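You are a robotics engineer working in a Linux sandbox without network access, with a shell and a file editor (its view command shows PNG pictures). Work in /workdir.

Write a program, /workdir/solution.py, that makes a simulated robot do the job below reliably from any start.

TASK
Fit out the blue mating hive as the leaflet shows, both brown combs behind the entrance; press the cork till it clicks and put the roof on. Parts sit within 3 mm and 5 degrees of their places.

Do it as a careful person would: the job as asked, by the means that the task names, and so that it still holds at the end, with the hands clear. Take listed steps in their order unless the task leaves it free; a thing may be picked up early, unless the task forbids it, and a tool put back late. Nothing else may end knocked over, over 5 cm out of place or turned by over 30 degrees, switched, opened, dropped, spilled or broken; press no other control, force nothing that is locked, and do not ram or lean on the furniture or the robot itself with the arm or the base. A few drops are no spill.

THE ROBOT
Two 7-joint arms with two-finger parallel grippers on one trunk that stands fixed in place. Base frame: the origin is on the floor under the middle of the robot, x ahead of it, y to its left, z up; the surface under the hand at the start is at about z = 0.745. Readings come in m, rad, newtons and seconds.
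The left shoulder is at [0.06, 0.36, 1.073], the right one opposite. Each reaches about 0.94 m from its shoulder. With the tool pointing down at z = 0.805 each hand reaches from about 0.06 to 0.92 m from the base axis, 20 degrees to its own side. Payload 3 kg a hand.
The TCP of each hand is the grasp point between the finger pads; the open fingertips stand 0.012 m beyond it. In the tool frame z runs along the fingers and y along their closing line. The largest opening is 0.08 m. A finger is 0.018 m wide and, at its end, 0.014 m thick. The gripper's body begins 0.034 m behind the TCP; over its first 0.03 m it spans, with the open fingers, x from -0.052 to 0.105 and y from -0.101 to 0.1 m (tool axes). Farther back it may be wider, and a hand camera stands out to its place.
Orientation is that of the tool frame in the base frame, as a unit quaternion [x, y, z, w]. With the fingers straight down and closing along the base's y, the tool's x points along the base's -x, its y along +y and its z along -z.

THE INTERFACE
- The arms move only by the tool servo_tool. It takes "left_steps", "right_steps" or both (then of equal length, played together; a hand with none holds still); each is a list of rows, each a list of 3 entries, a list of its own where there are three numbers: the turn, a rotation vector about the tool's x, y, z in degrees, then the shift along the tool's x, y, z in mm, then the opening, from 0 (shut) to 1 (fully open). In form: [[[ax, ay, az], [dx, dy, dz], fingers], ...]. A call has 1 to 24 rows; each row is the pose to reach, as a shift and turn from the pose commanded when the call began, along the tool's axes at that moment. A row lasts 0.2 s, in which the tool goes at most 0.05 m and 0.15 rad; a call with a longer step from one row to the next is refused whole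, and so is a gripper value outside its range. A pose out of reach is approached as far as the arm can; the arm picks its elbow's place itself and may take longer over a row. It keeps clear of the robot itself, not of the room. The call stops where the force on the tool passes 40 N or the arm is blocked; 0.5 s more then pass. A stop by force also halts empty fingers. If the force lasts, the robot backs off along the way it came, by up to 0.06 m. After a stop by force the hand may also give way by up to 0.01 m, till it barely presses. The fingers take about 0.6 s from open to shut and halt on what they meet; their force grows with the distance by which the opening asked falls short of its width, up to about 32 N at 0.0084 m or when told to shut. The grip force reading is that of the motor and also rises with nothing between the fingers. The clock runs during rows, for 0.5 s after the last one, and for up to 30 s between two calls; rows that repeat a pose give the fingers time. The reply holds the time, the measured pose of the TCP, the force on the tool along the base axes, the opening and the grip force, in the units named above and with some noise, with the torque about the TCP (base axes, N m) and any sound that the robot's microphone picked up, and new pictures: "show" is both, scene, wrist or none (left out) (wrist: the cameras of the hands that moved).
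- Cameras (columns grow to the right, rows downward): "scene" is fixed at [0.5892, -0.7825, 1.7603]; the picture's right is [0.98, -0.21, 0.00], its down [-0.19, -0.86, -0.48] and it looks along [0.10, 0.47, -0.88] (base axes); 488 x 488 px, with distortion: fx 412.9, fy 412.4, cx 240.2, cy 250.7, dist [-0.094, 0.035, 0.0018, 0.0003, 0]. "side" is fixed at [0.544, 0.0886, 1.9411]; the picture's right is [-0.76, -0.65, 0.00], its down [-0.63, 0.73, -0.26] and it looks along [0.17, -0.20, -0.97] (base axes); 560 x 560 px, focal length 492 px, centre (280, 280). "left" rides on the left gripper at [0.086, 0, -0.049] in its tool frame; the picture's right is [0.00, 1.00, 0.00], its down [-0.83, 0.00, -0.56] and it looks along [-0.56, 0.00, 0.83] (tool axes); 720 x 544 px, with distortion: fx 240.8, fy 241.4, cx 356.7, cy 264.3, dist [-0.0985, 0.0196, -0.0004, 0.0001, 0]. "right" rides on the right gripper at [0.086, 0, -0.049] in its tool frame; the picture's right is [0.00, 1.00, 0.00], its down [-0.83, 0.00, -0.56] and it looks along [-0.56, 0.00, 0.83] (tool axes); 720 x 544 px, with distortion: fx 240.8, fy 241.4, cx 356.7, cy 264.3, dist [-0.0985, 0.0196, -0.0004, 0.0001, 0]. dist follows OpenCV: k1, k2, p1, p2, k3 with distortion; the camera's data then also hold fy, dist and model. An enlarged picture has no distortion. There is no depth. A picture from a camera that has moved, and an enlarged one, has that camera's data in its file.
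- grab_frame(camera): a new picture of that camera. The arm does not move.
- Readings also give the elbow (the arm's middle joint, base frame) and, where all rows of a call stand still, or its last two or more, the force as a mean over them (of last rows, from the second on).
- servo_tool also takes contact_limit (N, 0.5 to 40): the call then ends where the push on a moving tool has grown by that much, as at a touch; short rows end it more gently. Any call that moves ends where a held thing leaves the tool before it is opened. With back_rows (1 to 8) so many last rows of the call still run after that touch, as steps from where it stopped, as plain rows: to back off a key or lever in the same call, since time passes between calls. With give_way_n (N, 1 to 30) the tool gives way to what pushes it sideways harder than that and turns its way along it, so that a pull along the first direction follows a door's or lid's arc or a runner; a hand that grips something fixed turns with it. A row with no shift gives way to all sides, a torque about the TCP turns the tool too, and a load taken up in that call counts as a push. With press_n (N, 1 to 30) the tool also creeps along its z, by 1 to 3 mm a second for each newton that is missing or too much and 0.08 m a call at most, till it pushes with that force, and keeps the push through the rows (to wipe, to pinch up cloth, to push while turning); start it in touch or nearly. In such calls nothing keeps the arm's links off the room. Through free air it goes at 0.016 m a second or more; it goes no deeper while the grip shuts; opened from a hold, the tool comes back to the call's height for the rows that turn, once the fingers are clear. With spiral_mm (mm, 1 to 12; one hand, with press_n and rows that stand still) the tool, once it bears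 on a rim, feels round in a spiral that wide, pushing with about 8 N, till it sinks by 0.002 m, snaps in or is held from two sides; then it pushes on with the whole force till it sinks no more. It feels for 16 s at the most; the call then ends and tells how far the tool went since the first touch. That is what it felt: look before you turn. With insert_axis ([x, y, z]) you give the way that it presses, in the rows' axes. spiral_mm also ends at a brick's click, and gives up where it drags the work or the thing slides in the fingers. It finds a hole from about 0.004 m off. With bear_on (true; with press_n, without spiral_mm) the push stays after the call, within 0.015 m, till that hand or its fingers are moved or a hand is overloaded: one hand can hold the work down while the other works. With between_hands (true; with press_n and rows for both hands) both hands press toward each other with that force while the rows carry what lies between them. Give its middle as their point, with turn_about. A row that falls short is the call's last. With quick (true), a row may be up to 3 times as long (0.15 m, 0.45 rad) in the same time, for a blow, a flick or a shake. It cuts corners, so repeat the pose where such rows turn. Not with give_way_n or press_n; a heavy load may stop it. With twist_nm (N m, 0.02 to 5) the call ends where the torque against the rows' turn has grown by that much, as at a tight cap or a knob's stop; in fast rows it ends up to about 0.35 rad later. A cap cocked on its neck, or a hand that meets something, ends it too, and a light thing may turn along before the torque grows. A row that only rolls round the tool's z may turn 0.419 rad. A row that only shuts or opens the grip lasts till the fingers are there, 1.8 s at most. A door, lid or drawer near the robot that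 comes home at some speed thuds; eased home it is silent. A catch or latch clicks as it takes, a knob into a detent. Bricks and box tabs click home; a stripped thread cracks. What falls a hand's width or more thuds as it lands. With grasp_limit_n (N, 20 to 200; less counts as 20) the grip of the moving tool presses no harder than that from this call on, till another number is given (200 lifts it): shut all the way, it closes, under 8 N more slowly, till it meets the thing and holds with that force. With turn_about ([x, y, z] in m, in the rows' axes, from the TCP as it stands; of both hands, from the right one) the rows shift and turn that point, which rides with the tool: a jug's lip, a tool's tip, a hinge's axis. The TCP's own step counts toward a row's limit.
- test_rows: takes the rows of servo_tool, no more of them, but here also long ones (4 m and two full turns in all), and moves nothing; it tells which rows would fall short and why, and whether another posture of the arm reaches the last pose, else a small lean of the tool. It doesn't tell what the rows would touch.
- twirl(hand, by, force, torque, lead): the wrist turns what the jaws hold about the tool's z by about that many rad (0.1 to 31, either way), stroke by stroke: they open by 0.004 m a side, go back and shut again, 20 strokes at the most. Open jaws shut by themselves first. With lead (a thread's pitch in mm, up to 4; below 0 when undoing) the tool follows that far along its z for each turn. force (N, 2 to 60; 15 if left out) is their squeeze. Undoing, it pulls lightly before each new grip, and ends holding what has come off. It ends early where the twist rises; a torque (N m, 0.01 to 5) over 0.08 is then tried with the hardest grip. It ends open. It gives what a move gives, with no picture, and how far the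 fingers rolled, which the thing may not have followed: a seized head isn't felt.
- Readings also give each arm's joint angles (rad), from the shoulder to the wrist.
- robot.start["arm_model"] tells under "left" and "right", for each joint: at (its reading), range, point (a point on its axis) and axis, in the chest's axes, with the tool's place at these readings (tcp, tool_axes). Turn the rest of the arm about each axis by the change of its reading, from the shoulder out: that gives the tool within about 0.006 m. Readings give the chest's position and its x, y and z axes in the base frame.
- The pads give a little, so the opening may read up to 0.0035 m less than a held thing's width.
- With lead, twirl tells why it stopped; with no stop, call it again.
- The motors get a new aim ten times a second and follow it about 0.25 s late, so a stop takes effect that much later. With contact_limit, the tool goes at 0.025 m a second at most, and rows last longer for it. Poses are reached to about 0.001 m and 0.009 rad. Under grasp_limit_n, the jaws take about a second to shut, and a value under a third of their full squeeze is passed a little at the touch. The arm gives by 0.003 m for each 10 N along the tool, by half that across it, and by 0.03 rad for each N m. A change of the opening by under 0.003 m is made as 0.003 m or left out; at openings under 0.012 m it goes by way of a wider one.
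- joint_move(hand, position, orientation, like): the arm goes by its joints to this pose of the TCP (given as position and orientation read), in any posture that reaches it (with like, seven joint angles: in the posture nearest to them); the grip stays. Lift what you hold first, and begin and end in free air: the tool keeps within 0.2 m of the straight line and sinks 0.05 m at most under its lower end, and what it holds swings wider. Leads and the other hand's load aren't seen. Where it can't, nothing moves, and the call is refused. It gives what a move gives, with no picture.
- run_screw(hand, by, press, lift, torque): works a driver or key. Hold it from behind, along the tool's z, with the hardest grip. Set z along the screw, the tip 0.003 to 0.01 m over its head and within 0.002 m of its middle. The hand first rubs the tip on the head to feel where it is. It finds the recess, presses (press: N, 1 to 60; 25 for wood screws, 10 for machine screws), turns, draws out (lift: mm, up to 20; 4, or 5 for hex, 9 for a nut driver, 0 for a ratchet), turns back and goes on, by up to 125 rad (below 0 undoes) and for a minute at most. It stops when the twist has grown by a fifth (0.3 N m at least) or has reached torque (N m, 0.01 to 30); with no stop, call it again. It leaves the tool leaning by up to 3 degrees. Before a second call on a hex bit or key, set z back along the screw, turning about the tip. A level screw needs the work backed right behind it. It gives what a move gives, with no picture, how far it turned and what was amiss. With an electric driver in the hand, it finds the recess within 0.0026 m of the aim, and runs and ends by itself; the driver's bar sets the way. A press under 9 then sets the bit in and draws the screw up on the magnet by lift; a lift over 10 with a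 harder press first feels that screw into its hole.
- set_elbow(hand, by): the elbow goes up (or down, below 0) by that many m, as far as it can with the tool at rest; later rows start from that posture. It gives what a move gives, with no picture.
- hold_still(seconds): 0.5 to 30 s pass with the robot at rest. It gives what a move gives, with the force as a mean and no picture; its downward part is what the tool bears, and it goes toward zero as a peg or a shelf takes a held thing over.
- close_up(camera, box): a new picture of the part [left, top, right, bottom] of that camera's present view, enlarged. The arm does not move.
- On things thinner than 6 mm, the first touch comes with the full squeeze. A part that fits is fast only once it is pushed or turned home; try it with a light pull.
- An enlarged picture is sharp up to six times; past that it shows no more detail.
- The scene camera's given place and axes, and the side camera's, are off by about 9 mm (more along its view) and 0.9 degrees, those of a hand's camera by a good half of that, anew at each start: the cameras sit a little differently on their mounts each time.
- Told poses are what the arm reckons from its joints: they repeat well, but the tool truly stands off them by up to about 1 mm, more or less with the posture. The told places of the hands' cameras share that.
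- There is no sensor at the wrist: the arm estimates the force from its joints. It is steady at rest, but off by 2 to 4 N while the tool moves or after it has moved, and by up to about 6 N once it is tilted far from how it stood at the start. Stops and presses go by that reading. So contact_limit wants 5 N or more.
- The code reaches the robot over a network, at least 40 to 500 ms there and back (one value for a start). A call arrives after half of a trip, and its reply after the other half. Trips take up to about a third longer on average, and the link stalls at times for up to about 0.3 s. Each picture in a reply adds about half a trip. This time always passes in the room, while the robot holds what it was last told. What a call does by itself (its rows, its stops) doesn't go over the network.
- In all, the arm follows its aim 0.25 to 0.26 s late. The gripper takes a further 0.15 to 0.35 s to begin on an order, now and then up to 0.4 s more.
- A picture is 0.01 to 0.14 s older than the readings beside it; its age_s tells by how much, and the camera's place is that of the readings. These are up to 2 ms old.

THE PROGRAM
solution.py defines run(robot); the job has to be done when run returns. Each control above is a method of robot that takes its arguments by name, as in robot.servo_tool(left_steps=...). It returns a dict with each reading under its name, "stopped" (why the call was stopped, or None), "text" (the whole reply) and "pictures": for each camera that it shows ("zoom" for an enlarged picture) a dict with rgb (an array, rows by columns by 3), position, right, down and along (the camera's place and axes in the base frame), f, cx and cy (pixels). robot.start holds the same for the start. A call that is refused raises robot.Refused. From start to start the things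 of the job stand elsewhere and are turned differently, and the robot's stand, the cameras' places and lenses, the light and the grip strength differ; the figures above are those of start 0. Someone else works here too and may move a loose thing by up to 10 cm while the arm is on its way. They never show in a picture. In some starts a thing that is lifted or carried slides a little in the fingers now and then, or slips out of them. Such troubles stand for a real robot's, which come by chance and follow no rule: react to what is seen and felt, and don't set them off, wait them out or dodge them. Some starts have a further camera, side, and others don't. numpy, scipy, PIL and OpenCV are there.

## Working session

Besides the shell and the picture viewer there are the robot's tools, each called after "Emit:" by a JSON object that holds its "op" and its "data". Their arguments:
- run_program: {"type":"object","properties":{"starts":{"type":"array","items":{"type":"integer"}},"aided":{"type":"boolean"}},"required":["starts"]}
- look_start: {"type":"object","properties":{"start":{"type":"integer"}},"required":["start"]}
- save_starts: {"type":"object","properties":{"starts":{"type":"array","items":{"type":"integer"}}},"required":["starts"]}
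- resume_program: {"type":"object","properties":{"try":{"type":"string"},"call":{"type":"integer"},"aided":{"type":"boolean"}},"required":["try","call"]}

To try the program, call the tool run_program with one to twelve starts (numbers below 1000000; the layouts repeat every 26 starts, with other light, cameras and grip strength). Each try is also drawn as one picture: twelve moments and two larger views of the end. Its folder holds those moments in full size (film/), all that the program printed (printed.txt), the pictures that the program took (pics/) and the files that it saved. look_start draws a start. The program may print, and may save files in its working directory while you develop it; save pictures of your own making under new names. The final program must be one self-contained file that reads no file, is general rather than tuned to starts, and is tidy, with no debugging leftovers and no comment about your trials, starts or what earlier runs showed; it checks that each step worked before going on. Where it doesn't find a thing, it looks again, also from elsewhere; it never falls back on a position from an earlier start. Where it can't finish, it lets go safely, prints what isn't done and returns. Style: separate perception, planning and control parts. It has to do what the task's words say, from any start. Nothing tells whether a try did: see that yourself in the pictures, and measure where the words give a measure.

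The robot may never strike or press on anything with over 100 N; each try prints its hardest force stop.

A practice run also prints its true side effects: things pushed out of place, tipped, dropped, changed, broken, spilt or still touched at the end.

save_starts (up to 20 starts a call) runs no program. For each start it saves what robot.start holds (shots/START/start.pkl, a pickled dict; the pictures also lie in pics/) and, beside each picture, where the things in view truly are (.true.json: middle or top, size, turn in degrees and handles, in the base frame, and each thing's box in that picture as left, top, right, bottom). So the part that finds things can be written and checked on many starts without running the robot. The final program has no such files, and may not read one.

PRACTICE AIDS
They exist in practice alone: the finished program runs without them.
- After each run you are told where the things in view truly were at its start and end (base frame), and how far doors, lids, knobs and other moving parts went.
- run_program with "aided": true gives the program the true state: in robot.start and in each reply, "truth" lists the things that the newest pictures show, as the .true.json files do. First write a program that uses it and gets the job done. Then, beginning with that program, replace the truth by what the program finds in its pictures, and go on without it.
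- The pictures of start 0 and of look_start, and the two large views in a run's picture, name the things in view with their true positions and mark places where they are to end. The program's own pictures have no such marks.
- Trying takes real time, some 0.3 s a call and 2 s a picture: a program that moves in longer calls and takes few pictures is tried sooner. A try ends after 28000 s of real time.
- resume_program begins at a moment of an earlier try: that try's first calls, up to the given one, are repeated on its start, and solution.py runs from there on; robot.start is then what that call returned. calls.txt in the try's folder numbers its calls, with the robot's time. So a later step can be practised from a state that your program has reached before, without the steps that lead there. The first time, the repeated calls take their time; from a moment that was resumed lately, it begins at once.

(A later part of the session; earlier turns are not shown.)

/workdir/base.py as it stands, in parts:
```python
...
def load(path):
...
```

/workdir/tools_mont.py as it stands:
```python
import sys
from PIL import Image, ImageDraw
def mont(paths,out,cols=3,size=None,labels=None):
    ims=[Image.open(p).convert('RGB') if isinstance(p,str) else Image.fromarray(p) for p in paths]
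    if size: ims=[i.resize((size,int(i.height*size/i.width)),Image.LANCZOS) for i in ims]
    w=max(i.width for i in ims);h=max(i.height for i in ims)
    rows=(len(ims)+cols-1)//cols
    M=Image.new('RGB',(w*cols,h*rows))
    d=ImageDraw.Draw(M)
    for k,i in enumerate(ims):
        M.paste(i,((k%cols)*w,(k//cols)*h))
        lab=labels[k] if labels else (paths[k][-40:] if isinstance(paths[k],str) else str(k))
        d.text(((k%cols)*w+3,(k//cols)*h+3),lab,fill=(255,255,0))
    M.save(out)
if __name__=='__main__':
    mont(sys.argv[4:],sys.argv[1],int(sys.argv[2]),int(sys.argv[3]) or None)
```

```bash
cd /workdir && cat src/b_models.py src/c_fitting.py
```

```text
COLOURS={"blue":(205,28,(0.10,0.22)),"red":(2,11,(0.55,0.72)),"purple":(275,28,(0.35,0.55)),"green":(130,35,(0.3,0.45)),
 "yellow":(50,10,(0.55,0.7)),"orange":(29,11,(0.72,0.85))}
def gripper_solid(opening):
    half=opening/2/MM
    pieces=[box((-21,21),(-102,102),(-36,-112),"robot")]
    for s in(-1,1):
        pieces+=[box((-9.3,9.3),(s*half,s*(half+15.5)),(-7.5,11.8),"robot"),
         Piece([(x*w,s*(half+y),z) for x in(-1,1) for w,y,z in((9.5,5,-7),(9.5,17,-6),(11,13,-23),(11,27,-23))],"robot"),
         box((-11,11),(s*(half+10),s*(half+27)),(-23,-36),"robot")]
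    return Solid(pieces)
# ======================================================================================
# Perception, part 1: colours, camera views and fitting solids to the edges in pictures
# ======================================================================================


def ramp(value, start, end):
    return np.clip((value - start) / (end - start), 0, 1)


def likeness(material, rgb):
    """How much (0 to 1) each pixel looks like the material; None where colour tells nothing."""
    if material not in COLOURS:
        return None
    hue_middle, hue_spread, (saturation_from, saturation_to) = COLOURS[material]
    hsv = cv2.cvtColor(np.asarray(rgb, np.float32).reshape(-1, 1, 3), cv2.COLOR_RGB2HSV).reshape(rgb.shape)
    off = np.abs((hsv[..., 0] - hue_middle + 180) % 360 - 180)
    return (ramp(off, hue_spread * 1.3, hue_spread * 0.8) * ramp(hsv[..., 1], saturation_from, saturation_to)
            * ramp(hsv[..., 2], 8, 20))


class Mount:
    """How a camera truly sits, against its told place: a shift and a turn in its own axes."""

    def __init__(self, shift_doubt, turn_doubt):
        self.error = np.zeros(6)
        self.doubt = np.repeat([shift_doubt, turn_doubt], 3)

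    @property
    def correction(self):
        return pose(rot(self.error[3:]), self.error[:3])


class View:
    """A picture with its camera, and the robot's own parts that may stand in it."""

    def __init__(self, picture, mount, robot_parts=(), tool=None):
        self.rgb = np.asarray(picture["rgb"])[..., :3]
        left, _, right = np.linalg.svd(np.column_stack([picture[axis] for axis in ("right", "down", "along")]))
        self.told = pose(left @ right, picture["position"])
        self.focal = float(picture["f"])
        self.centre = np.array([picture["cx"], picture["cy"]], float)
        self.size = np.array(self.rgb.shape[1::-1])
        if picture.get("dist") is not None:
            lens = np.array([[self.focal, 0, self.centre[0] - 0.5],
                             [0, picture.get("fy", self.focal), self.centre[1] - 0.5], [0, 0, 1]])
            plain = lens.copy()
            plain[1, 1] = self.focal
            self.rgb = cv2.undistort(self.rgb, lens, np.asarray(picture["dist"], float), None, plain)
        self.smooth = cv2.GaussianBlur(self.rgb.astype(np.float32), (0, 0), 0.8)
        self.mount, self.robot_parts, self.tool = mount, list(robot_parts), tool
        self.masks = {}

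    @property
    def camera(self):
        return self.told @ self.mount.correction

    def mask(self, material):
        if material not in self.masks:
            self.masks[material] = likeness(material, self.smooth)
        return self.masks[material]

    def project(self, points):
        local = apply(inverse(self.camera), points)
        return self.focal * local[..., :2] / np.maximum(local[..., 2:], 1e-3) + self.centre

    def rays(self, pixels):
        flat = (np.asarray(pixels, float) - self.centre) / self.focal
        return unit(np.concatenate([flat, np.ones(flat.shape[:-1] + (1,))], axis=-1)) @ self.camera[:3, :3].T

    def on_level(self, pixels, height):
        rays, origin = self.rays(pixels), self.camera[:3, 3]
        return origin + rays * (height - origin[2]) / np.minimum(rays[..., 2:], -1e-3)

    def inside(self, pixels, margin=0):
        return np.all((pixels > margin) & (pixels < self.size - margin), axis=-1)

    def sample(self, image, pixels):
        grid = (pixels.reshape(-1, 1, 2) - 0.5).astype(np.float32)
        values = [cv2.remap(image, part, None, cv2.INTER_LINEAR, borderMode=cv2.BORDER_REPLICATE)
                  for part in np.array_split(grid, len(grid) // 30000 + 1)]
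        return np.concatenate(values).reshape(pixels.shape[:-1] + image.shape[2:])

    def pixel_size(self, point):
        return max(apply(inverse(self.camera), point)[2], 0.02) / self.focal


@dataclass
class Outline:
    """Points on those edges of a body that a view should show."""
    local: np.ndarray        # in the body's frame
    normal: np.ndarray       # across the edge, in the picture
    materials: np.ndarray    # on the edge's two sides
    own: np.ndarray          # whether each side is the body itself
    edge: np.ndarray
    share: np.ndarray

    def select(self, chosen):
        return Outline(*(values[chosen] for values in vars(self).values()))


def outline(body, view, others, count=350):
    solid, eye = body.solid, view.camera[:3, 3]
    ends = solid.points[solid.edge_ends]
    facing = np.einsum("esk,ek->es", solid.edge_normals, apply(inverse(body.pose), eye) - ends.mean(1)) > 0
    gentle = (solid.edge_normals[:, 0] * solid.edge_normals[:, 1]).sum(1) > 0.9
    ahead = (apply(inverse(view.camera) @ body.pose, ends)[..., 2] > 0.01).all(1)
    edges = np.flatnonzero(np.where(gentle, facing[:, 0] != facing[:, 1], facing.any(1)) & ahead)
    tips = view.project(apply(body.pose, ends[edges]))
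    lengths = np.minimum(np.linalg.norm(tips[:, 1] - tips[:, 0], axis=1), 3000)
    counts = np.where(lengths < 3, 0, np.ceil(lengths / max(4.0, lengths.sum() / (3 * count)))).astype(int)
    which = np.repeat(np.arange(len(edges)), counts)
    share = (np.arange(len(which)) - np.repeat(np.cumsum(counts) - counts, counts) + 0.5) / counts[which]
    edge = edges[which]
    local = ends[edge, 0] + share[:, None] * (ends[edge, 1] - ends[edge, 0])
    normal = unit(tips[which, 1] - tips[which, 0]) @ np.array([[0.0, 1], [-1, 0]])
    points = apply(body.pose, local)
    pixels = view.project(points)
    seen = view.inside(pixels, 4)
    local, normal, edge, share, points, pixels = (x[seen] for x in (local, normal, edge, share, points, pixels))

    sides = np.concatenate([pixels - 0.3 * normal, pixels + 0.3 * normal])
    hits = cast(eye, view.rays(sides), [body, *others, *view.robot_parts])
    length, face, material, owner = (x.reshape(2, len(pixels), *x.shape[1:]).swapaxes(0, 1) for x in hits)
    behind = np.minimum(length, 9.0) - np.linalg.norm(points - eye, axis=1)[:, None]
    slack = 0.6 * MM + 2 * view.pixel_size(body.middle)
    visible = ((owner == 0) & (np.abs(behind) < slack)).any(1) & (behind > -slack).all(1)
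    real = ((material[:, 0] != material[:, 1]) | ((face[:, 0] * face[:, 1]).sum(1) < 0.9)
            | (behind.max(1) > 2 * slack))
    clear = (material != "robot").all(1) | (body.name == "gripper")
    return Outline(local, normal, material, owner == 0, edge, share).select(visible & real & clear)


def find_edges(view, pixels, shape, reach):
    """Search across each expected edge; gives how far off (px) the likeliest edge lies, and how plain it is."""
    steps = np.arange(-int(reach) - 4, int(reach) + 5)
    along = shape.normal @ np.array([[0.0, 1], [-1, 0]])
    grid = pixels[:, None] + steps[:, None] * shape.normal[:, None]
    profile = sum(view.sample(view.smooth, grid + side * along[:, None]) for side in (-1.5, 0, 1.5)) / 3
    slope = np.linalg.norm(profile[:, 2:] - profile[:, :-2], axis=2) / 2
    contrast = slope / np.sqrt(profile[:, 1:-1].max(2) + 20) * 12
    peak = (slope[:, 2:-2] >= slope[:, 1:-3]) & (slope[:, 2:-2] > slope[:, 3:-1])
    strength = np.where(peak & view.inside(grid[:, 3:-3], 2), contrast[:, 2:-2], 0)
    plainness = ramp(strength, 1.0, 4.0)
    for material in set(shape.materials.ravel()):
        rows = np.flatnonzero((shape.materials == material).any(1))
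        like = likeness(material, profile[rows])
        if like is not None:
            before, after = np.maximum(like[:, :-6], like[:, 1:-5]), np.maximum(like[:, 5:-1], like[:, 6:])
            expected = shape.materials[rows] == material
            for side, seen in enumerate((before, after)):
                plainness[rows] *= np.where(expected[:, side, None], 0.1 + 0.9 * seen, 1 - 0.7 * seen)
    score = plainness * np.minimum(strength, 25) ** 0.4 * np.exp(-0.5 * (steps[3:-3] / (0.7 * reach)) ** 2)
    rows, best = np.arange(len(pixels)), score.argmax(1)
    left, middle, right = (slope[rows, best + k] for k in (1, 2, 3))
    fraction = np.clip(0.5 * (left - right) / np.minimum(left - 2 * middle + right, -1e-6), -0.5, 0.5)
    return steps[best + 3] + fraction, plainness[rows, best]


@dataclass
class Estimate:
    """A body being fitted: the pose expected of it and how far it may stand off that (shift, turn)."""
    body: Body
    doubt: np.ndarray
    axes: np.ndarray = field(default_factory=lambda: np.eye(3))
    views: list = None
    support: float = 0.0
    points: int = 0
    spread: np.ndarray = None

    def __post_init__(self):
        self.expected = self.body.pose.copy()
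        self.body = self.body.at(self.body.pose.copy())


def doubt(xy_mm, z_mm, tilt_deg, yaw_deg):
    return np.array([xy_mm * MM, xy_mm * MM, z_mm * MM, tilt_deg * DEG, tilt_deg * DEG, yaw_deg * DEG])


def edge_equations(view, body, shape, targets):
    """Residuals (px) of outline points against found edges, with derivatives by body pose and camera mount."""
    camera, points = view.camera, apply(body.pose, shape.local)
    local = apply(inverse(camera), points)
    residual = ((view.project(points) - targets) * shape.normal).sum(1)
    flat = local[:, :2] / local[:, 2:]
    by_local = np.column_stack([shape.normal, -(shape.normal * flat).sum(1)]) * view.focal / local[:, 2:]
    by_point = by_local @ camera[:3, :3].T
    by_body = np.hstack([by_point, np.cross(points - body.middle, by_point)])
    return residual, by_body, -np.hstack([by_local, np.cross(local, by_local)])


def fit(estimates, views, others=(), reaches_mm=(4, 2, 1, 0.6), mounts=(), count=350):
    """Move the bodies (and the given camera mounts) till their edges lie on those in the views."""
    size = 6 * (len(estimates) + len(mounts))
    for reach_mm in reaches_mm:
        matches = []
        for index, estimate in enumerate(estimates):
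            body = estimate.body
            around = [e.body for e in estimates if e is not estimate] + [o for o in others if o.name != body.name]
            for view in estimate.views or views:
                shape = outline(body, view, around, count)
                if len(shape.local):
                    reach = float(np.clip(reach_mm * MM / view.pixel_size(body.middle), 2.5, 60))
                    pixels = view.project(apply(body.pose, shape.local))
                    offset, weight = find_edges(view, pixels, shape, reach)
                    matches.append((index, view, shape, pixels + offset[:, None] * shape.normal, weight, reach))
        for tolerance in (0.6, 0.4, 0.3, 0.25):
            normal, gradient = np.zeros((size, size)), np.zeros(size)
            for index, view, shape, targets, weight, reach in matches:
                residual, by_body, by_mount = edge_equations(view, estimates[index].body, shape, targets)
                jacobian = np.zeros((len(residual), size))
                jacobian[:, 6 * index:6 * index + 6] = by_body
                if view.mount in mounts:
                    at = 6 * (len(estimates) + list(mounts).index(view.mount))
                    jacobian[:, at:at + 6] = by_mount
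                scale = max(tolerance * reach, 0.8)
                weights = weight / (1 + (residual / scale) ** 2) ** 2 / (2 * scale) ** 2
                normal += jacobian.T @ (jacobian * weights[:, None])
                gradient += jacobian.T @ (residual * weights)
            for index, estimate in enumerate(estimates):
                block, axes = slice(6 * index, 6 * index + 6), np.kron(np.eye(2), estimate.axes)
                stiffness = axes @ np.diag(estimate.doubt ** -2.0) @ axes.T
                body = estimate.body
                off = np.r_[body.middle - apply(estimate.expected, body.solid.centre),
                            rotvec(body.pose[:3, :3] @ estimate.expected[:3, :3].T)]
                normal[block, block] += stiffness
                gradient[block] += stiffness @ off
            for index, mount in enumerate(mounts, len(estimates)):
                block = slice(6 * index, 6 * index + 6)
                normal[block, block] += np.diag(mount.doubt ** -2.0)
                gradient[block] += mount.error / mount.doubt ** 2
            step = -np.linalg.solve(normal, gradient).reshape(-1, 6)
            for estimate, change in zip(estimates, step):
                middle = estimate.body.middle
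                estimate.body.pose = pose(rot(change[3:]), middle + change[:3]) @ shift(*-middle) @ estimate.body.pose
            for mount, change in zip(mounts, step[len(estimates):]):
                mount.error = mount.error + change
    spreads = np.sqrt(np.diag(np.linalg.inv(normal))).reshape(-1, 6)
    for index, estimate in enumerate(estimates):
        agreed, total = 0.0, 0
        for owner, view, shape, targets, weight, _ in matches:
            if owner == index:
                residual = edge_equations(view, estimate.body, shape, targets)[0]
                limit = max(1.3, 0.45 * MM / view.pixel_size(estimate.body.middle))
                agreed, total = agreed + (weight * (np.abs(residual) < limit)).sum(), total + len(residual)
        estimate.support, estimate.points, estimate.spread = agreed / max(total, 1), total, spreads[index]
    return matches
```

```bash
cd /workdir && cat dev.py f_hive.py f3.py tools_rect.py base.py
```

```text
"""development helpers: load the source parts, draw overlays, fit shape parameters"""
import glob,json,os,pickle,sys,time
from PIL import Image, ImageDraw
from tools_mont import mont
for _f in sorted(glob.glob('/workdir/src/*.py')): exec(compile(open(_f).read(),_f,'exec'))
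from base import load
np.set_printoptions(suppress=True,linewidth=170,precision=3)
TOLD=pose(np.array([[0,1,0],[-0.8269,0,-0.5623],[-0.5623,0,0.8269]]).T,(0.086,0,-0.0485))
def picview(path,mount,opening=0.08):
    v=View(load(path),mount)
    v.tool=v.told@inverse(TOLD)
    if opening is not None: v.robot_parts=[Body('gripper',gripper_solid(opening),v.tool)]
    return v
def draw(view,bodies,others=(),scale=1,edges=True,crop=False):
    im=cv2.resize(view.rgb,None,fx=scale,fy=scale,interpolation=cv2.INTER_CUBIC).copy();allp=[]
    for b in bodies:
        s=outline(b,view,[o for o in list(bodies)+list(others) if o is not b and o.name!=b.name],1500)
        if not len(s.local): continue
        px=view.project(apply(b.pose,s.local));allp.append(px)
        off,w=find_edges(view,px,s,3)
        for p,o,ww in zip(px,off,w):
            c=(0,255,0) if abs(o)<1.3 and ww>0.3 else (255,0,255)
            cv2.circle(im,tuple(int(round(a*16)) for a in (p*scale-0.5)),12,c,-1,cv2.LINE_AA,4)
    if crop and allp:
        a=np.vstack(allp)*scale;lo=np.maximum(a.min(0)-20,0).astype(int);hi=(a.max(0)+20).astype(int);im=im[lo[1]:hi[1],lo[0]:hi[0]]
    return im
def fit_shape(build,params,items,mounts=(),free=None,reaches=(2,1.5,1,0.7,0.5,0.5),sd=3):
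    """items: list of (Estimate, views, others); all share the solid build(params)"""
    free=free or list(params);p0=dict(params);params=dict(params)
    for reach_mm in reaches:
        solid=build(params);D=[]
        for k in free:
            q=dict(params);q[k]+=0.01;D.append((build(q).points-solid.points)/0.01)
        D=np.array(D);n=len(free);size=n+6*len(items)+6*len(mounts);M=[]
        for i,(e,views,others) in enumerate(items):
            e.body.solid=solid
            for v in views:
                s=outline(e.body,v,others,1200)
                if not len(s.local):continue
                reach=max(2.5,reach_mm*MM/v.pixel_size(e.body.middle));px=v.project(apply(e.body.pose,s.local))
                off,w=find_edges(v,px,s,reach);en=solid.edge_ends[s.edge]
                dl=D[:,en[:,0]]*(1-s.share)[None,:,None]+D[:,en[:,1]]*s.share[None,:,None]
                M.append((i,v,s,px+off[:,None]*s.normal,w,reach,dl))
        for it in range(5):
            N=np.zeros((size,size));g=np.zeros(size)
            for i,v,s,t,w,reach,dl in M:
                b=items[i][0].body;r,jb,jm=edge_equations(v,b,s,t);J=np.zeros((len(r),size))
                J[:,:n]=np.einsum('pnk,nk->np',dl,jb[:,:3]@b.pose[:3,:3]);J[:,n+6*i:n+6*i+6]=jb
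                if v.mount in mounts: a=n+6*len(items)+6*list(mounts).index(v.mount);J[:,a:a+6]=jm
                sc=max(0.4*reach,1);W=w/(1+(r/sc)**2)**2/(2*sc)**2;N+=J.T@(J*W[:,None]);g+=J.T@(r*W)
            N[:n,:n]+=np.eye(n)/sd**2;g[:n]+=np.array([params[k]-p0[k] for k in free])/sd**2
            for i,(e,_,_) in enumerate(items):
                bl=slice(n+6*i,n+6*i+6);ax=np.kron(np.eye(2),e.axes);S=ax@np.diag(e.doubt**-2.)@ax.T
                off=np.r_[e.body.middle-apply(e.expected,e.body.solid.centre),rotvec(e.body.pose[:3,:3]@e.expected[:3,:3].T)]
                N[bl,bl]+=S;g[bl]+=S@off
            for i,m in enumerate(mounts):
                bl=slice(n+6*len(items)+6*i,n+6*len(items)+6*i+6);N[bl,bl]+=np.diag(m.doubt**-2.);g[bl]+=m.error/m.doubt**2
            st=-np.linalg.solve(N,g)
            for k,d in zip(free,st):params[k]+=d
            for m in M: m[2].local=m[2].local+np.einsum('pnk,p->nk',m[6],st[:n])
            for (e,_,_),c in zip(items,st[n:].reshape(-1,6)):
                mid=e.body.middle;e.body.pose=pose(rot(c[3:]),mid+c[:3])@shift(*-mid)@e.body.pose
            for m,c in zip(mounts,st[n+6*len(items):].reshape(-1,6)):m.error=m.error+c
    sds=np.sqrt(np.diag(np.linalg.inv(N)))
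    print(', '.join(f'{k}={params[k]:.2f}({s:.2f})' for k,s in zip(free,sds)))
    for e,_,_ in items: e.body.solid=build(params)
    return params
def show(T): return f'{(T[:3,3]*1000).round(1)} yaw {yaw_of(T)/DEG:.2f} tilt {tilt_of(T)/DEG:.2f}'
def showm(m): return f'{(m.error[:3]*1000).round(2)} {(m.error[3:]/DEG).round(3)}'
from dev import *
def hive(p):
    P=type('P',(),p);pc=[box((-P.L,P.L),(-P.W,P.W),(0,P.floor),'blue'),box((P.ex-P.lw,P.ex+P.lw),(-P.ly,-P.W),(P.lz0,P.lz),'blue')]
    for s in(-1,1):
        pc+=[box((-P.L,P.L),(s*P.wi,s*P.W),(0,P.ledge),'blue'),box((-P.L,P.L),(s*P.wr,s*P.W),(0,100),'blue'),
             box((s*P.li,s*P.L),(-P.W,P.W),(0,P.endz),'blue'),box((s*P.lr,s*P.L),(-P.W,P.W),(0,100),'blue')]
        ys=(s*P.wi,s*P.wr)
        def sp(a,b,ta,tb): return prism([(a,P.ledge),(b,P.ledge),(a,P.sz1),(b,P.sz1),(a+ta,P.sz),(b-tb,P.sz)],ys,'wood')
        for k in range(4):
            c=P.s0+k*P.pitch;pc.append(sp(c-P.sw,c+P.sw,P.tp,P.tp))
        pc+=[sp(-P.li,P.s0-P.pitch+P.sw,0,P.tp),sp(P.s0+4*P.pitch-P.sw,P.gx-P.gs,P.tp,P.tp),sp(P.gx+P.gs,P.li,P.tp,0)]
        for t in(-1,1):
            pc.append(box((P.gx+t*P.gs,P.gx+t*P.go),(s*P.gy,s*P.wi),(P.floor,P.gz),'wood'))
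        pc+=[box((P.ex+s*P.ei,P.ex+s*P.eo),(-P.ey,-P.W),(P.lz,P.ez),'steel'),box((P.ex+s*P.el,P.ex+s*P.ei),(-P.ey,-P.eyi),(P.lz,P.ez),'steel')]
    return Solid(pc)
H=dict(L=119,W=60,floor=6,ex=-47,lw=35,ly=85,lz0=2,lz=6,wi=48,wr=55,ledge=80,li=112,lr=114,endz=93,sz1=88,sz=93,s0=-79,pitch=32,sw=6.5,tp=2,gx=53.5,gs=2.5,go=6.5,gy=44,gz=80,ei=20.5,eo=25,el=15.5,ey=68,eyi=65,ez=36)
if __name__=='__main__':
    m=Mount(5*MM,0.6*DEG);m.error=np.load('v/x12r.npy')
    P='runs/004_start12/pics/'
    V=[picview(P+f'{n:03d}_zoom.png',m) for n in(4,5,6,7,9,11,13,15,16,17,20,21,22,23,25,27,28,29)]
    R=rot(EZ,-91*DEG);e=Estimate(Body('hive',hive(H),pose(R,np.array([0.698,-0.155,0.745])+R[:,1]*0.0125)),doubt(20,0.05,0.02,10))
    t=time.time();fit([e],V,reaches_mm=(4,3,2,1),mounts=[m]);print(time.time()-t,show(e.body.pose),showm(m),e.support)
    H=fit_shape(hive,H,[(e,V,[])],[m]);print(show(e.body.pose),showm(m));np.save('v/m12r.npy',m.error)
    mont([draw(V[i],[e.body]) for i in(0,3,5,8)],'v/m.png',2)
from f_hive import *
H.update(W=59.7,floor=8,lw=40,lz0=1.5,lz=7.7,ledge=81.5,li=111.5,lr=114.4,endz=94.5,sz1=90.4,sz=94.5,sw=6.3,gx=52,gs=2.7,go=6.3,gy=42,gz=85.2,ei=21,eo=25.8,el=15,eyi=64.7,ez=39.2)
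log=pickle.load(open('runs/006_start12/log.pkl','rb'))
ml=Mount(5*MM,.6*DEG);mr=Mount(5*MM,.6*DEG);mr.error=np.array([1.6e-3,-2.35e-3,-4.65e-3,*(np.array([.68,-.28,-.54])*DEG)])
hv=Estimate(Body('hive',hive(H),upright(.7095,-.1553,.745,-91.4*DEG)),doubt(.2,0.01,0.01,.05))
def mk(z,m,g=0.08):
    v=View(z,m);v.tool=v.told@inverse(TOLD);v.robot_parts=[Body('gripper',gripper_solid(g),v.tool)];return v
V=[mk(z,ml) for n,r,z in log[:2]]
fit([hv],V,mounts=[ml],reaches_mm=(6,4,3,2,1,.6))
def tool(r): return pose(Rotation.from_quat(r['right_orientation']).as_matrix(),r['right_position'])
if __name__=='__main__':
    print(showm(ml),hv.support)
    from tools_rect import rect,corrected
    ims=[]
    for name,k,ax,ur,vr,s in(('holder',1,1,(-20,20),(-5,52),11),('cork',1,1,(-20,20),(-5,52),11),('brown',1,1,(-20,20),(-5,90),6.6),('brown',0,0,(-60,60),(-5,90),6.6),('excluder',0,0,(-60,60),(-5,90),6.6),('yellow',0,0,(-60,60),(-5,90),6.6)):
        n,r,z=[l for l in log if l[0]==name][k];T=tool(r)
        ims.append(rect(corrected(z,ml.error),T[:3,3],T[:3,ax],T[:3,2],ur,vr,s,grid=5 if s>10 else 10)[:626])
    Image.fromarray(np.vstack([np.pad(np.hstack(ims[:3]),((0,0),(0,1584-sum(i.shape[1] for i in ims[:3])),(0,0))),np.hstack(ims[3:5])])).save('v/m.png')
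from tools_ba import *
from PIL import Image, ImageDraw
def Rz(d): return Rot.from_euler('z',d,degrees=True).as_matrix()
def rect(p,O,U,V,ur,vr,s=8,grid=10):
    """O origin, U,V unit axes; ranges in mm; s px per mm"""
    u=np.arange(ur[0],ur[1],1/s)+.5/s;v=np.arange(vr[1],vr[0],-1/s)-.5/s
    uu,vv=np.meshgrid(u,v)
    P=O+(uu.reshape(-1,1)*U+vv.reshape(-1,1)*V)/1000
    q=(project(p,P)-0.5).astype(np.float32).reshape(len(v),len(u),2)
    im=Image.fromarray(cv2.remap(p['rgb'],q[...,0],q[...,1],cv2.INTER_CUBIC));d=ImageDraw.Draw(im,'RGBA')
    for a in range(int(np.ceil(ur[0]/grid))*grid,ur[1],grid):
        x=(a-ur[0])*s;d.line([x,0,x,im.height],fill=(255,255,255,70));d.text((x+2,im.height-12),str(a),fill=(255,255,0))
    for a in range(int(np.ceil(vr[0]/grid))*grid,vr[1],grid):
        y=(vr[1]-a)*s;d.line([0,y,im.width,y],fill=(255,255,255,70));d.text((2,y+1),str(a),fill=(255,255,0))
    return np.array(im)
import numpy as np, cv2
from scipy.spatial.transform import Rotation as Rot
def down(yaw=0.0):
    c,s=np.cos(np.radians(yaw)),np.sin(np.radians(yaw))
    return np.array([[c,-s,0],[s,c,0],[0,0,1]])@np.diag([-1.,1,-1])
class Arm:
    def __init__(s,robot,hand):
        s.r=robot;s.h=hand;s.sync(robot.start);s.g=1.0
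    def sync(s,r):
        s.p=np.array(r[s.h+'_position']);s.R=Rot.from_quat(r[s.h+'_orientation']).as_matrix();s.last=r
    def go(s,p,R=None,g=None,step=0.045,**kw):
        p=np.array(p,float);R=s.R if R is None else R
        if g is not None:s.g=g
        while True:
            d=s.R.T@(p-s.p);w=Rot.from_matrix(s.R.T@R).as_rotvec()
            n=int(max(1,np.ceil(np.linalg.norm(d)/step),np.ceil(np.linalg.norm(w)/0.14)))
            m=min(n,24)
            rows=[[list(np.degrees(w)*k/n),list(d*1000*k/n),s.g] for k in range(1,m+1)]
            r=s.r.servo_tool(**{s.h+'_steps':rows},**kw)
            s.sync(r)
            if m==n or r['stopped']:
                if r['stopped']:print('stopped',r['stopped'])
                return r
def project(pic,P):
    P=np.atleast_2d(P)-pic['position']
    x=P@pic['right']/(P@pic['along']);y=P@pic['down']/(P@pic['along'])
    if 'dist' in pic and pic['dist'] is not None:
        k1,k2,p1,p2,k3=pic['dist'];r2=x*x+y*y;f=1+k1*r2+k2*r2*r2+k3*r2**3
        x,y=x*f+2*p1*x*y+p2*(r2+2*x*x),y*f+p1*(r2+2*y*y)+2*p2*x*y
    return np.stack([pic['f']*x+pic['cx'],pic.get('fy',pic['f'])*y+pic['cy']],1)
def ray(pic,uv):
    uv=np.atleast_2d(np.array(uv,float))
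    K=np.array([[pic['f'],0,pic['cx']],[0,pic.get('fy',pic['f']),pic['cy']],[0,0,1]])
    n=cv2.undistortPointsIter(uv.reshape(-1,1,2),K,np.array(pic.get('dist',np.zeros(5)),float),None,None,(3,50,1e-8)).reshape(-1,2)
    return n[:,:1]*pic['right']+n[:,1:]*pic['down']+pic['along']
def onz(pic,uv,z):
    d=ray(pic,uv);return pic['position']+d*((z-pic['position'][2])/d[:,2:])
def load(path):
    import json
    from PIL import Image
    p=json.load(open(path[:-4]+'.json'))
    for k in('position','right','down','along','dist'):
        if k in p:p[k]=np.array(p[k],float)
    p['rgb']=np.array(Image.open(path).convert('RGB'))
    return p
```

View /workdir/start0/pics/000_scene.png

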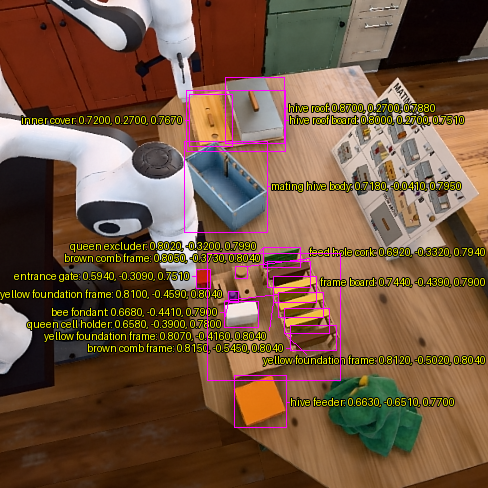

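```bash
cd /workdir && cat tools_truth.py && python3 tools_truth.py | head -150; cat solution.py; ls runs runs/004_start12/pics | head -100
```

```text
import json,glob,sys,os
def truth(s):
    th={}
    for f in glob.glob(f'shots/{s}/pics/*.true.json'):
        for t in json.load(open(f))['things']:
            th[(t['name'],tuple(t['centre']))]=t
    return list(th.values())
if __name__=='__main__':
    ss=sorted(int(x) for x in os.listdir('shots'))
    for n in ['mating hive body','hive feeder','bee fondant','entrance gate','queen cell holder','feed hole cork','queen excluder','inner cover','hive roof','hive roof board','frame board']:
        print(n)
        for s in ss:
            for t in truth(s):
                if t['name']==n: print('  ',s,t['centre'],t['yaw'],t['tilt'],t['foot_top_z'])
mating hive body
   0 [0.718, -0.041, 0.795] 115.0 0 [0.745, 0.845]
   1 [0.699, -0.235, 0.795] -14.0 0 [0.745, 0.845]
   2 [0.726, -0.172, 0.795] -107.0 0 [0.745, 0.845]
   3 [0.732, -0.141, 0.795] -47.0 0 [0.745, 0.845]
   4 [0.693, -0.219, 0.795] 58.0 0 [0.745, 0.845]
   5 [0.772, -0.145, 0.795] 72.0 0 [0.745, 0.845]
   6 [0.753, -0.089, 0.795] -15.0 0 [0.745, 0.845]
   7 [0.801, -0.195, 0.795] 21.0 0 [0.745, 0.845]
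   8 [0.832, -0.11, 0.795] 107.0 0 [0.745, 0.845]
   9 [0.748, -0.127, 0.795] -5.0 0 [0.745, 0.845]
   10 [0.727, -0.098, 0.795] -98.0 0 [0.745, 0.845]
   11 [0.717, -0.076, 0.795] -150.0 0 [0.745, 0.845]
   12 [0.698, -0.155, 0.795] -91.0 0 [0.745, 0.845]
hive feeder
   0 [0.663, -0.651, 0.77] 127.0 90 [0.745, 0.795]
   1 [0.625, -0.663, 0.799] 76.0 0 [0.757, 0.841]
   2 [0.652, -0.63, 0.799] -91.0 0 [0.757, 0.841]
   3 [0.661, -0.598, 0.799] -91.0 0 [0.757, 0.841]
   4 [0.658, -0.645, 0.799] -90.0 0 [0.757, 0.841]
   5 [0.659, -0.607, 0.799] -85.0 0 [0.757, 0.841]
   6 [0.672, -0.552, 0.799] -80.0 0 [0.757, 0.841]
   7 [0.717, -0.637, 0.799] 98.0 0 [0.757, 0.841]
   8 [0.73, -0.563, 0.799] 5.0 0 [0.757, 0.841]
   9 [0.672, -0.575, 0.799] 138.0 0 [0.757, 0.841]
   10 [0.705, -0.579, 0.799] 143.0 0 [0.757, 0.841]
   11 [0.767, -0.54, 0.799] -1.0 0 [0.757, 0.841]
   12 [0.701, -0.548, 0.799] -88.0 0 [0.757, 0.841]
bee fondant
   0 [0.668, -0.441, 0.79] -93.0 0 [0.757, 0.823]
   1 [0.658, -0.565, 0.79] -90.0 0 [0.757, 0.823]
   2 [0.654, -0.55, 0.79] -91.0 0 [0.757, 0.823]
   3 [0.645, -0.493, 0.79] -105.0 0 [0.757, 0.823]
   4 [0.642, -0.57, 0.79] -59.0 0 [0.757, 0.823]
   5 [0.652, -0.527, 0.79] -85.0 0 [0.757, 0.823]
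   6 [0.708, -0.465, 0.79] -90.0 0 [0.757, 0.823]
   7 [0.704, -0.529, 0.79] -87.0 0 [0.757, 0.823]
   8 [0.676, -0.46, 0.79] 114.0 0 [0.757, 0.823]
   9 [0.664, -0.457, 0.79] -87.0 0 [0.757, 0.823]
   10 [0.703, -0.474, 0.79] 80.0 0 [0.757, 0.823]
   11 [0.722, -0.46, 0.79] -84.0 0 [0.757, 0.823]
   12 [0.698, -0.468, 0.79] -88.0 0 [0.757, 0.823]
entrance gate
   0 [0.594, -0.309, 0.751] -9.0 66 [0.729, 0.772]
   1 [0.613, -0.462, 0.782] -90.0 4 [0.756, 0.809]
   2 [0.56, -0.396, 0.758] -7.0 90 [0.735, 0.78]
   3 [0.621, -0.345, 0.757] 0.0 47 [0.732, 0.782]
   4 [0.611, -0.44, 0.783] 67.0 3 [0.756, 0.809]
   5 [0.569, -0.45, 0.754] 15.0 82 [0.74, 0.768]
   6 [0.632, -0.335, 0.758] -146.0 90 [0.735, 0.78]
   7 [0.653, -0.429, 0.782] -87.0 4 [0.756, 0.809]
   8 [0.632, -0.392, 0.754] 173.0 82 [0.74, 0.768]
   9 [0.628, -0.411, 0.762] -102.0 64 [0.741, 0.782]
   10 [0.663, -0.362, 0.782] -90.0 4 [0.756, 0.809]
   11 [0.624, -0.335, 0.75] -175.0 64 [0.729, 0.77]
   12 [0.649, -0.367, 0.782] -88.0 4 [0.756, 0.809]
queen cell holder
   0 [0.658, -0.39, 0.78] -64.0 0 [0.757, 0.804]
   1 [0.638, -0.518, 0.766] -45.0 74 [0.744, 0.789]
   2 [0.706, -0.499, 0.784] 143.0 4 [0.76, 0.808]
   3 [0.658, -0.428, 0.78] 177.0 0 [0.757, 0.804]
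   4 [0.685, -0.49, 0.784] -90.0 0 [0.761, 0.808]
   5 [0.672, -0.45, 0.784] -85.0 0 [0.761, 0.808]
   6 [0.76, -0.55, 0.78] 173.0 0 [0.757, 0.804]
   7 [0.757, -0.492, 0.766] -161.0 74 [0.748, 0.784]
   8 [0.777, -0.432, 0.766] -134.0 74 [0.748, 0.784]
   9 [0.687, -0.38, 0.784] -87.0 0 [0.761, 0.808]
   10 [0.735, -0.39, 0.784] -90.0 0 [0.761, 0.808]
   11 [0.712, -0.421, 0.766] 31.0 74 [0.746, 0.786]
   12 [0.722, -0.392, 0.784] -88.0 0 [0.761, 0.808]
feed hole cork
   0 [0.692, -0.332, 0.794] -87.0 0 [0.781, 0.806]
   1 [0.685, -0.435, 0.794] -90.0 0 [0.781, 0.806]
   2 [0.683, -0.42, 0.794] -91.0 0 [0.781, 0.806]
   3 [0.691, -0.388, 0.794] -91.0 0 [0.781, 0.806]
   4 [0.685, -0.435, 0.794] -90.0 0 [0.781, 0.806]
   5 [0.666, -0.395, 0.794] -85.0 0 [0.781, 0.806]
   6 [0.735, -0.335, 0.794] -90.0 0 [0.781, 0.806]
   7 [0.724, -0.398, 0.794] -87.0 0 [0.781, 0.806]
   8 [0.735, -0.335, 0.794] -90.0 0 [0.781, 0.806]
   9 [0.684, -0.325, 0.794] -87.0 0 [0.781, 0.806]
   10 [0.735, -0.335, 0.794] -90.0 0 [0.781, 0.806]
   11 [0.736, -0.328, 0.794] -84.0 0 [0.781, 0.806]
   12 [0.72, -0.337, 0.794] -88.0 0 [0.781, 0.806]
queen excluder
   0 [0.802, -0.32, 0.799] -87.0 0 [0.757, 0.841]
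   1 [0.795, -0.43, 0.799] -90.0 0 [0.757, 0.841]
   2 [0.793, -0.417, 0.799] -91.0 0 [0.757, 0.841]
   3 [0.801, -0.385, 0.799] -91.0 0 [0.757, 0.841]
   4 [0.795, -0.43, 0.799] -90.0 0 [0.757, 0.841]
   5 [0.775, -0.38, 0.799] -85.0 0 [0.757, 0.841]
   6 [0.845, -0.33, 0.799] -90.0 0 [0.757, 0.841]
   7 [0.833, -0.387, 0.799] -87.0 0 [0.757, 0.841]
   8 [0.845, -0.331, 0.799] -90.0 1 [0.757, 0.841]
   9 [0.793, -0.315, 0.799] -87.0 0 [0.757, 0.841]
   10 [0.845, -0.331, 0.799] -90.0 1 [0.757, 0.841]
   11 [0.845, -0.313, 0.799] -84.0 0 [0.757, 0.841]
   12 [0.83, -0.328, 0.799] -88.0 0 [0.757, 0.841]
inner cover
   0 [0.72, 0.27, 0.767] -90.0 0 [0.757, 0.777]
   1 [0.666, 0.03, 0.767] 105.0 0 [0.757, 0.777]
   2 [0.696, 0.098, 0.767] 98.0 0 [0.757, 0.777]
   3 [0.69, 0.178, 0.767] 100.0 0 [0.757, 0.777]
   4 [0.645, 0.062, 0.767] -40.0 0 [0.757, 0.777]
   5 [0.64, 0.194, 0.765] 92.0 10 [0.745, 0.784]
   6 [0.703, 0.193, 0.767] -119.0 7 [0.745, 0.788]
   7 [0.703, 0.061, 0.765] 67.0 5 [0.745, 0.785]
   8 [0.738, 0.255, 0.767] 75.0 0 [0.757, 0.777]
   9 [0.661, 0.218, 0.767] 64.0 0 [0.757, 0.777]
   10 [0.69, 0.267, 0.766] -125.0 7 [0.744, 0.788]
   11 [0.73, 0.205, 0.767] 74.0 0 [0.757, 0.777]
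   12 [0.709, 0.182, 0.767] 79.0 7 [0.745, 0.788]
hive roof
   0 [0.87, 0.27, 0.788] -90.0 0 [0.757, 0.82]
   1 [0.861, 0.108, 0.788] -43.0 0 [0.757, 0.82]
   2 [0.921, 0.078, 0.786] 90.0 5 [0.745, 0.827]
   3 [0.93, 0.184, 0.788] 39.0 0 [0.757, 0.82]
   4 [0.907, 0.128, 0.786] -92.0 7 [0.745, 0.828]
   5 [0.898, 0.195, 0.788] 1.0 0 [0.757, 0.82]
   6 [0.925, 0.249, 0.788] -94.0 0 [0.757, 0.82]
   7 [0.932, 0.149, 0.788] -77.0 0 [0.757, 0.82]
   8 [0.92, 0.27, 0.788] -90.0 0 [0.757, 0.82]
   9 [0.861, 0.237, 0.788] -87.0 0 [0.757, 0.82]
   10 [0.953, 0.226, 0.785] -109.0 5 [0.745, 0.826]
   11 [0.895, 0.253, 0.788] -94.0 0 [0.757, 0.82]
   12 [0.925, 0.226, 0.788] 100.0 0 [0.757, 0.82]
hive roof board
   0 [0.8, 0.27, 0.751] -90.0 0 [0.745, 0.757]
   3 [0.8, 0.22, 0.751] -90.0 0 [0.745, 0.757]
   5 [0.8, 0.22, 0.751] -90.0 0 [0.745, 0.757]
   6 [0.855, 0.253, 0.751] -94.0 0 [0.745, 0.757]
   7 [0.85, 0.22, 0.751] -90.0 0 [0.745, 0.757]
   10 [0.842, 0.269, 0.751] -93.0 0 [0.745, 0.757]
frame board
   0 [0.744, -0.439, 0.79] -87.0 0 [0.745, 0.835]
   2 [0.726, -0.531, 0.79] -91.0 0 [0.745, 0.835]
   5 [0.722, -0.5, 0.79] -85.0 0 [0.745, 0.835]
   7 [0.775, -0.505, 0.79] -87.0 0 [0.745, 0.835]
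import numpy as np, cv2
from scipy.spatial.transform import Rotation as Rot
def down(yaw=0.0):
    c,s=np.cos(np.radians(yaw)),np.sin(np.radians(yaw))
    return np.array([[c,-s,0],[s,c,0],[0,0,1]])@np.diag([-1.,1,-1])
class Arm:
    def __init__(s,robot,hand):
        s.r=robot;s.h=hand;s.sync(robot.start);s.g=1.0
    def sync(s,r):
        s.p=np.array(r[s.h+'_position']);s.R=Rot.from_quat(r[s.h+'_orientation']).as_matrix();s.last=r
    def go(s,p,R=None,g=None,step=0.045,**kw):
        p=np.array(p,float);R=s.R if R is None else R
        if g is not None:s.g=g
        while True:
            d=s.R.T@(p-s.p);w=Rot.from_matrix(s.R.T@R).as_rotvec()
            n=int(max(1,np.ceil(np.linalg.norm(d)/step),np.ceil(np.linalg.norm(w)/0.14)))
            m=min(n,24)
            rows=[[list(np.degrees(w)*k/n),list(d*1000*k/n),s.g] for k in range(1,m+1)]
            r=s.r.servo_tool(**{s.h+'_steps':rows},**kw)
            s.sync(r)
            if m==n or r['stopped']:
                if r['stopped']:print('stopped',r['stopped'])
                return r
def project(pic,P):
    P=np.atleast_2d(P)-pic['position']
    x=P@pic['right']/(P@pic['along']);y=P@pic['down']/(P@pic['along'])
    if 'dist' in pic and pic['dist'] is not None:
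        k1,k2,p1,p2,k3=pic['dist'];r2=x*x+y*y;f=1+k1*r2+k2*r2*r2+k3*r2**3
        x,y=x*f+2*p1*x*y+p2*(r2+2*x*x),y*f+p1*(r2+2*y*y)+2*p2*x*y
    return np.stack([pic['f']*x+pic['cx'],pic.get('fy',pic['f'])*y+pic['cy']],1)
def ray(pic,uv):
    uv=np.atleast_2d(np.array(uv,float))
    K=np.array([[pic['f'],0,pic['cx']],[0,pic.get('fy',pic['f']),pic['cy']],[0,0,1]])
    n=cv2.undistortPointsIter(uv.reshape(-1,1,2),K,np.array(pic.get('dist',np.zeros(5)),float),None,None,(3,50,1e-8)).reshape(-1,2)
    return n[:,:1]*pic['right']+n[:,1:]*pic['down']+pic['along']
def onz(pic,uv,z):
    d=ray(pic,uv);return pic['position']+d*((z-pic['position'][2])/d[:,2:])
def load(path):
    import json
    from PIL import Image
    p=json.load(open(path[:-4]+'.json'))
    for k in('position','right','down','along','dist'):
        if k in p:p[k]=np.array(p[k],float)
    p['rgb']=np.array(Image.open(path).convert('RGB'))
    return p
def brief(r,h): return (r['time_s'],r[h+'_position'],r[h+'_ft_force'],r[h+'_wrist_torque'],r[h+'_width'],r[h+'_finger_force'],r['stopped'] and r['stopped'][:60])
def hive(robot):
    r=robot.grab_frame(camera='right')
    t=[t for t in r['truth'] if t['name']=='mating hive body'][0];print(t)
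    y=np.radians(t['yaw']);ey=np.array([-np.sin(y),np.cos(y),0])
    return np.array(t['centre'])+ey*0.0125+[0,0,0.05],ey,t['yaw']
def run(robot):
    L=Arm(robot,'left');R=Arm(robot,'right')
    def cam():
        z=robot.close_up(camera='right',box=[200,150,520,450])['pictures']['zoom'];return z
    R.go([0.6,-0.3,1.0])
    for k in range(3):
        r=R.go([0.6+0.02*k,-0.3+0.03*k,1.0],down(20*k));print(brief(r,'right'),r['right_orientation'])
        for j in range(3):
            r=robot.hold_still(seconds=0.5);print('  ',brief(r,'right'),r['right_orientation'])
        z=cam();Rm=Rot.from_quat(r['right_orientation']).as_matrix();print(Rm.T@(z['position']-r['right_position'])*1000,Rm.T@z['along'])
        for j in range(3):
            r=robot.servo_tool(right_steps=[[[0,0,0],[0,0,0],1]]);print('  still row',brief(r,'right'),r['right_orientation'])
    for k in range(2):
        c,ey,yaw=hive(robot);R.go(c-ey*0.0575+[0,0,0.04],down(yaw+180),0.5)
    r=R.go(R.p*[1,1,0]+[0,0,0.843],contact_limit=10);r=R.go(R.p,g=0);print('hive',brief(r,'right'))
    r=R.go(R.p+[0,0,0.01]);r=robot.hold_still(seconds=0.6);print(brief(r,'right'))
    r=R.go(R.p+[0,0,0.03]);r=robot.hold_still(seconds=0.6);print(brief(r,'right'))
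    hive(robot)
    r=R.go(R.p+[0.04,-0.06,0],down(20),step=0.01);print(brief(r,'right'))
    hive(robot)
    r=R.go([R.p[0],R.p[1],0.843],contact_limit=8);print(brief(r,'right'))
    R.go(R.p,g=0.5);R.go(R.p+[0,0,0.15],show='scene')
    print(robot.test_rows(right_steps=[[[0,0,0],[-400,0,0],1]]))
runs:
002_start0
003_start0
004_start12
005_start12
006_start12
007_start12

runs/004_start12/pics:
000_left.json
000_left.png
000_right.json
000_right.png
000_scene.json
000_scene.png
000_side.json
000_side.png
002_right.json
002_right.png
004_zoom.json
004_zoom.png
005_zoom.json
005_zoom.png
006_zoom.json
006_zoom.png
007_zoom.json
007_zoom.png
008_right.json
008_right.png
009_zoom.json
009_zoom.png
011_zoom.json
011_zoom.png
012_right.json
012_right.png
013_zoom.json
013_zoom.png
015_zoom.json
015_zoom.png
016_zoom.json
016_zoom.png
017_zoom.json
017_zoom.png
018_right.json
018_right.png
020_zoom.json
020_zoom.png
021_zoom.json
021_zoom.png
022_zoom.json
022_zoom.png
023_zoom.json
023_zoom.png
024_right.json
024_right.png
025_zoom.json
025_zoom.png
027_zoom.json
027_zoom.png
028_zoom.json
028_zoom.png
029_zoom.json
029_zoom.png
030_right.json
030_right.png
031_zoom.json
031_zoom.png
032_zoom.json
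032_zoom.png
034_zoom.json
034_zoom.png
035_zoom.json
035_zoom.png
036_right.json
036_right.png
038_zoom.json
038_zoom.png
039_zoom.json
039_zoom.png
040_zoom.json
040_zoom.png
041_zoom.json
041_zoom.png
042_right.json
042_right.png
044_zoom.json
044_zoom.png
045_zoom.json
045_zoom.png
046_zoom.json
046_zoom.png
047_zoom.json
047_zoom.png
048_right.json
048_right.png
050_zoom.json
050_zoom.png
051_zoom.json
051_zoom.png
052_zoom.json
```

```bash
cd /workdir && python3 tools_mont.py v/m.png 3 520 runs/004_start12/pics/0{31,32,34,38,44,50}_zoom.png && python3 - <<'E'
import json,glob
for f in sorted(glob.glob('runs/004_start12/pics/*_zoom.json')):
    p=json.load(open(f));print(f[-13:-10],[round(x,3) for x in p['position']],[round(x,2) for x in p['along']],round(p['f']),end=' | ')
E
```

```text
004 [0.557, -0.154, 0.989] [0.56, -0.0, -0.83] 470 | 005 [0.557, -0.154, 0.989] [0.56, -0.0, -0.83] 1032 | 006 [0.557, -0.154, 0.989] [0.56, -0.0, -0.83] 1037 | 007 [0.557, -0.154, 0.989] [0.56, -0.0, -0.83] 1382 | 009 [0.697, -0.155, 0.989] [0.56, -0.0, -0.83] 608 | 011 [0.697, -0.155, 0.989] [0.56, -0.0, -0.83] 608 | 013 [0.649, -0.024, 0.989] [0.2, -0.53, -0.82] 469 | 015 [0.649, -0.024, 0.988] [0.2, -0.53, -0.82] 867 | 016 [0.649, -0.024, 0.988] [0.2, -0.53, -0.82] 1219 | 017 [0.649, -0.024, 0.988] [0.2, -0.53, -0.82] 1379 | 020 [0.768, -0.084, 0.989] [-0.41, -0.39, -0.83] 416 | 021 [0.768, -0.084, 0.989] [-0.41, -0.39, -0.83] 787 | 022 [0.768, -0.084, 0.989] [-0.41, -0.39, -0.83] 1069 | 023 [0.768, -0.084, 0.989] [-0.41, -0.39, -0.83] 1384 | 025 [0.768, -0.084, 0.989] [-0.41, -0.39, -0.83] 416 | 027 [0.768, -0.084, 0.989] [-0.41, -0.39, -0.83] 787 | 028 [0.768, -0.084, 0.989] [-0.41, -0.39, -0.83] 1071 | 029 [0.768, -0.084, 0.989] [-0.41, -0.39, -0.83] 1384 | 031 [0.768, -0.084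, 0.989] [-0.41, -0.39, -0.83] 1324 | 032 [0.768, -0.084, 0.989] [-0.41, -0.39, -0.83] 1276 | 034 [0.768, -0.084, 0.989] [-0.41, -0.39, -0.83] 1079 | 035 [0.768, -0.084, 0.989] [-0.41, -0.39, -0.83] 709 | 038 [0.519, -0.38, 0.956] [0.56, -0.0, -0.83] 1426 | 039 [0.519, -0.38, 0.956] [0.56, -0.0, -0.83] 1392 | 040 [0.519, -0.38, 0.956] [0.56, -0.0, -0.83] 758 | 041 [0.519, -0.38, 0.956] [0.56, -0.0, -0.83] 979 | 044 [0.669, -0.38, 0.954] [0.56, -0.01, -0.83] 780 | 045 [0.669, -0.381, 0.954] [0.56, -0.01, -0.83] 1027 | 046 [0.669, -0.381, 0.954] [0.56, -0.01, -0.83] 482 | 047 [0.669, -0.381, 0.954] [0.56, -0.01, -0.83] 742 | 050 [0.665, -0.243, 0.955] [0.1, -0.55, -0.83] 1414 | 051 [0.665, -0.243, 0.955] [0.1, -0.55, -0.83] 1348 | 052 [0.665, -0.243, 0.955] [0.1, -0.55, -0.83] 953 | 053 [0.665, -0.243, 0.955] [0.1, -0.55, -0.83] 655 | 056 [0.759, -0.341, 0.954] [-0.49, -0.28, -0.83] 1418 | 057 [0.759, -0.341, 0.954] [-0.49, -0.28, -0.83] 1009 | 058 [0.759, -0.341, 0.954] [-0.49, -0.28, -0.83] 676 | 062 [0.569, 0.182, 0.968] [0.56, -0.0, -0.83] 591 | 063 [0.569, 0.182, 0.969] [0.56, -0.0, -0.83] 1430 | 064 [0.569, 0.182, 0.969] [0.56, -0.0, -0.83] 733 | 067 [0.708, 0.183, 0.971] [0.56, -0.0, -0.83] 873 | 068 [0.708, 0.183, 0.971] [0.56, -0.0, -0.83] 599 | 071 [0.669, 0.293, 0.968] [0.2, -0.53, -0.83] 556 | 072 [0.669, 0.293, 0.968] [0.2, -0.53, -0.82] 1369 | 073 [0.669, 0.293, 0.968] [0.2, -0.53, -0.82] 484 | 076 [0.675, 0.087, 0.969] [0.19, 0.53, -0.83] 528 | 077 [0.675, 0.087, 0.969] [0.19, 0.53, -0.83] 1299 | 078 [0.675, 0.087, 0.969] [0.19, 0.53, -0.83] 558 | 
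```

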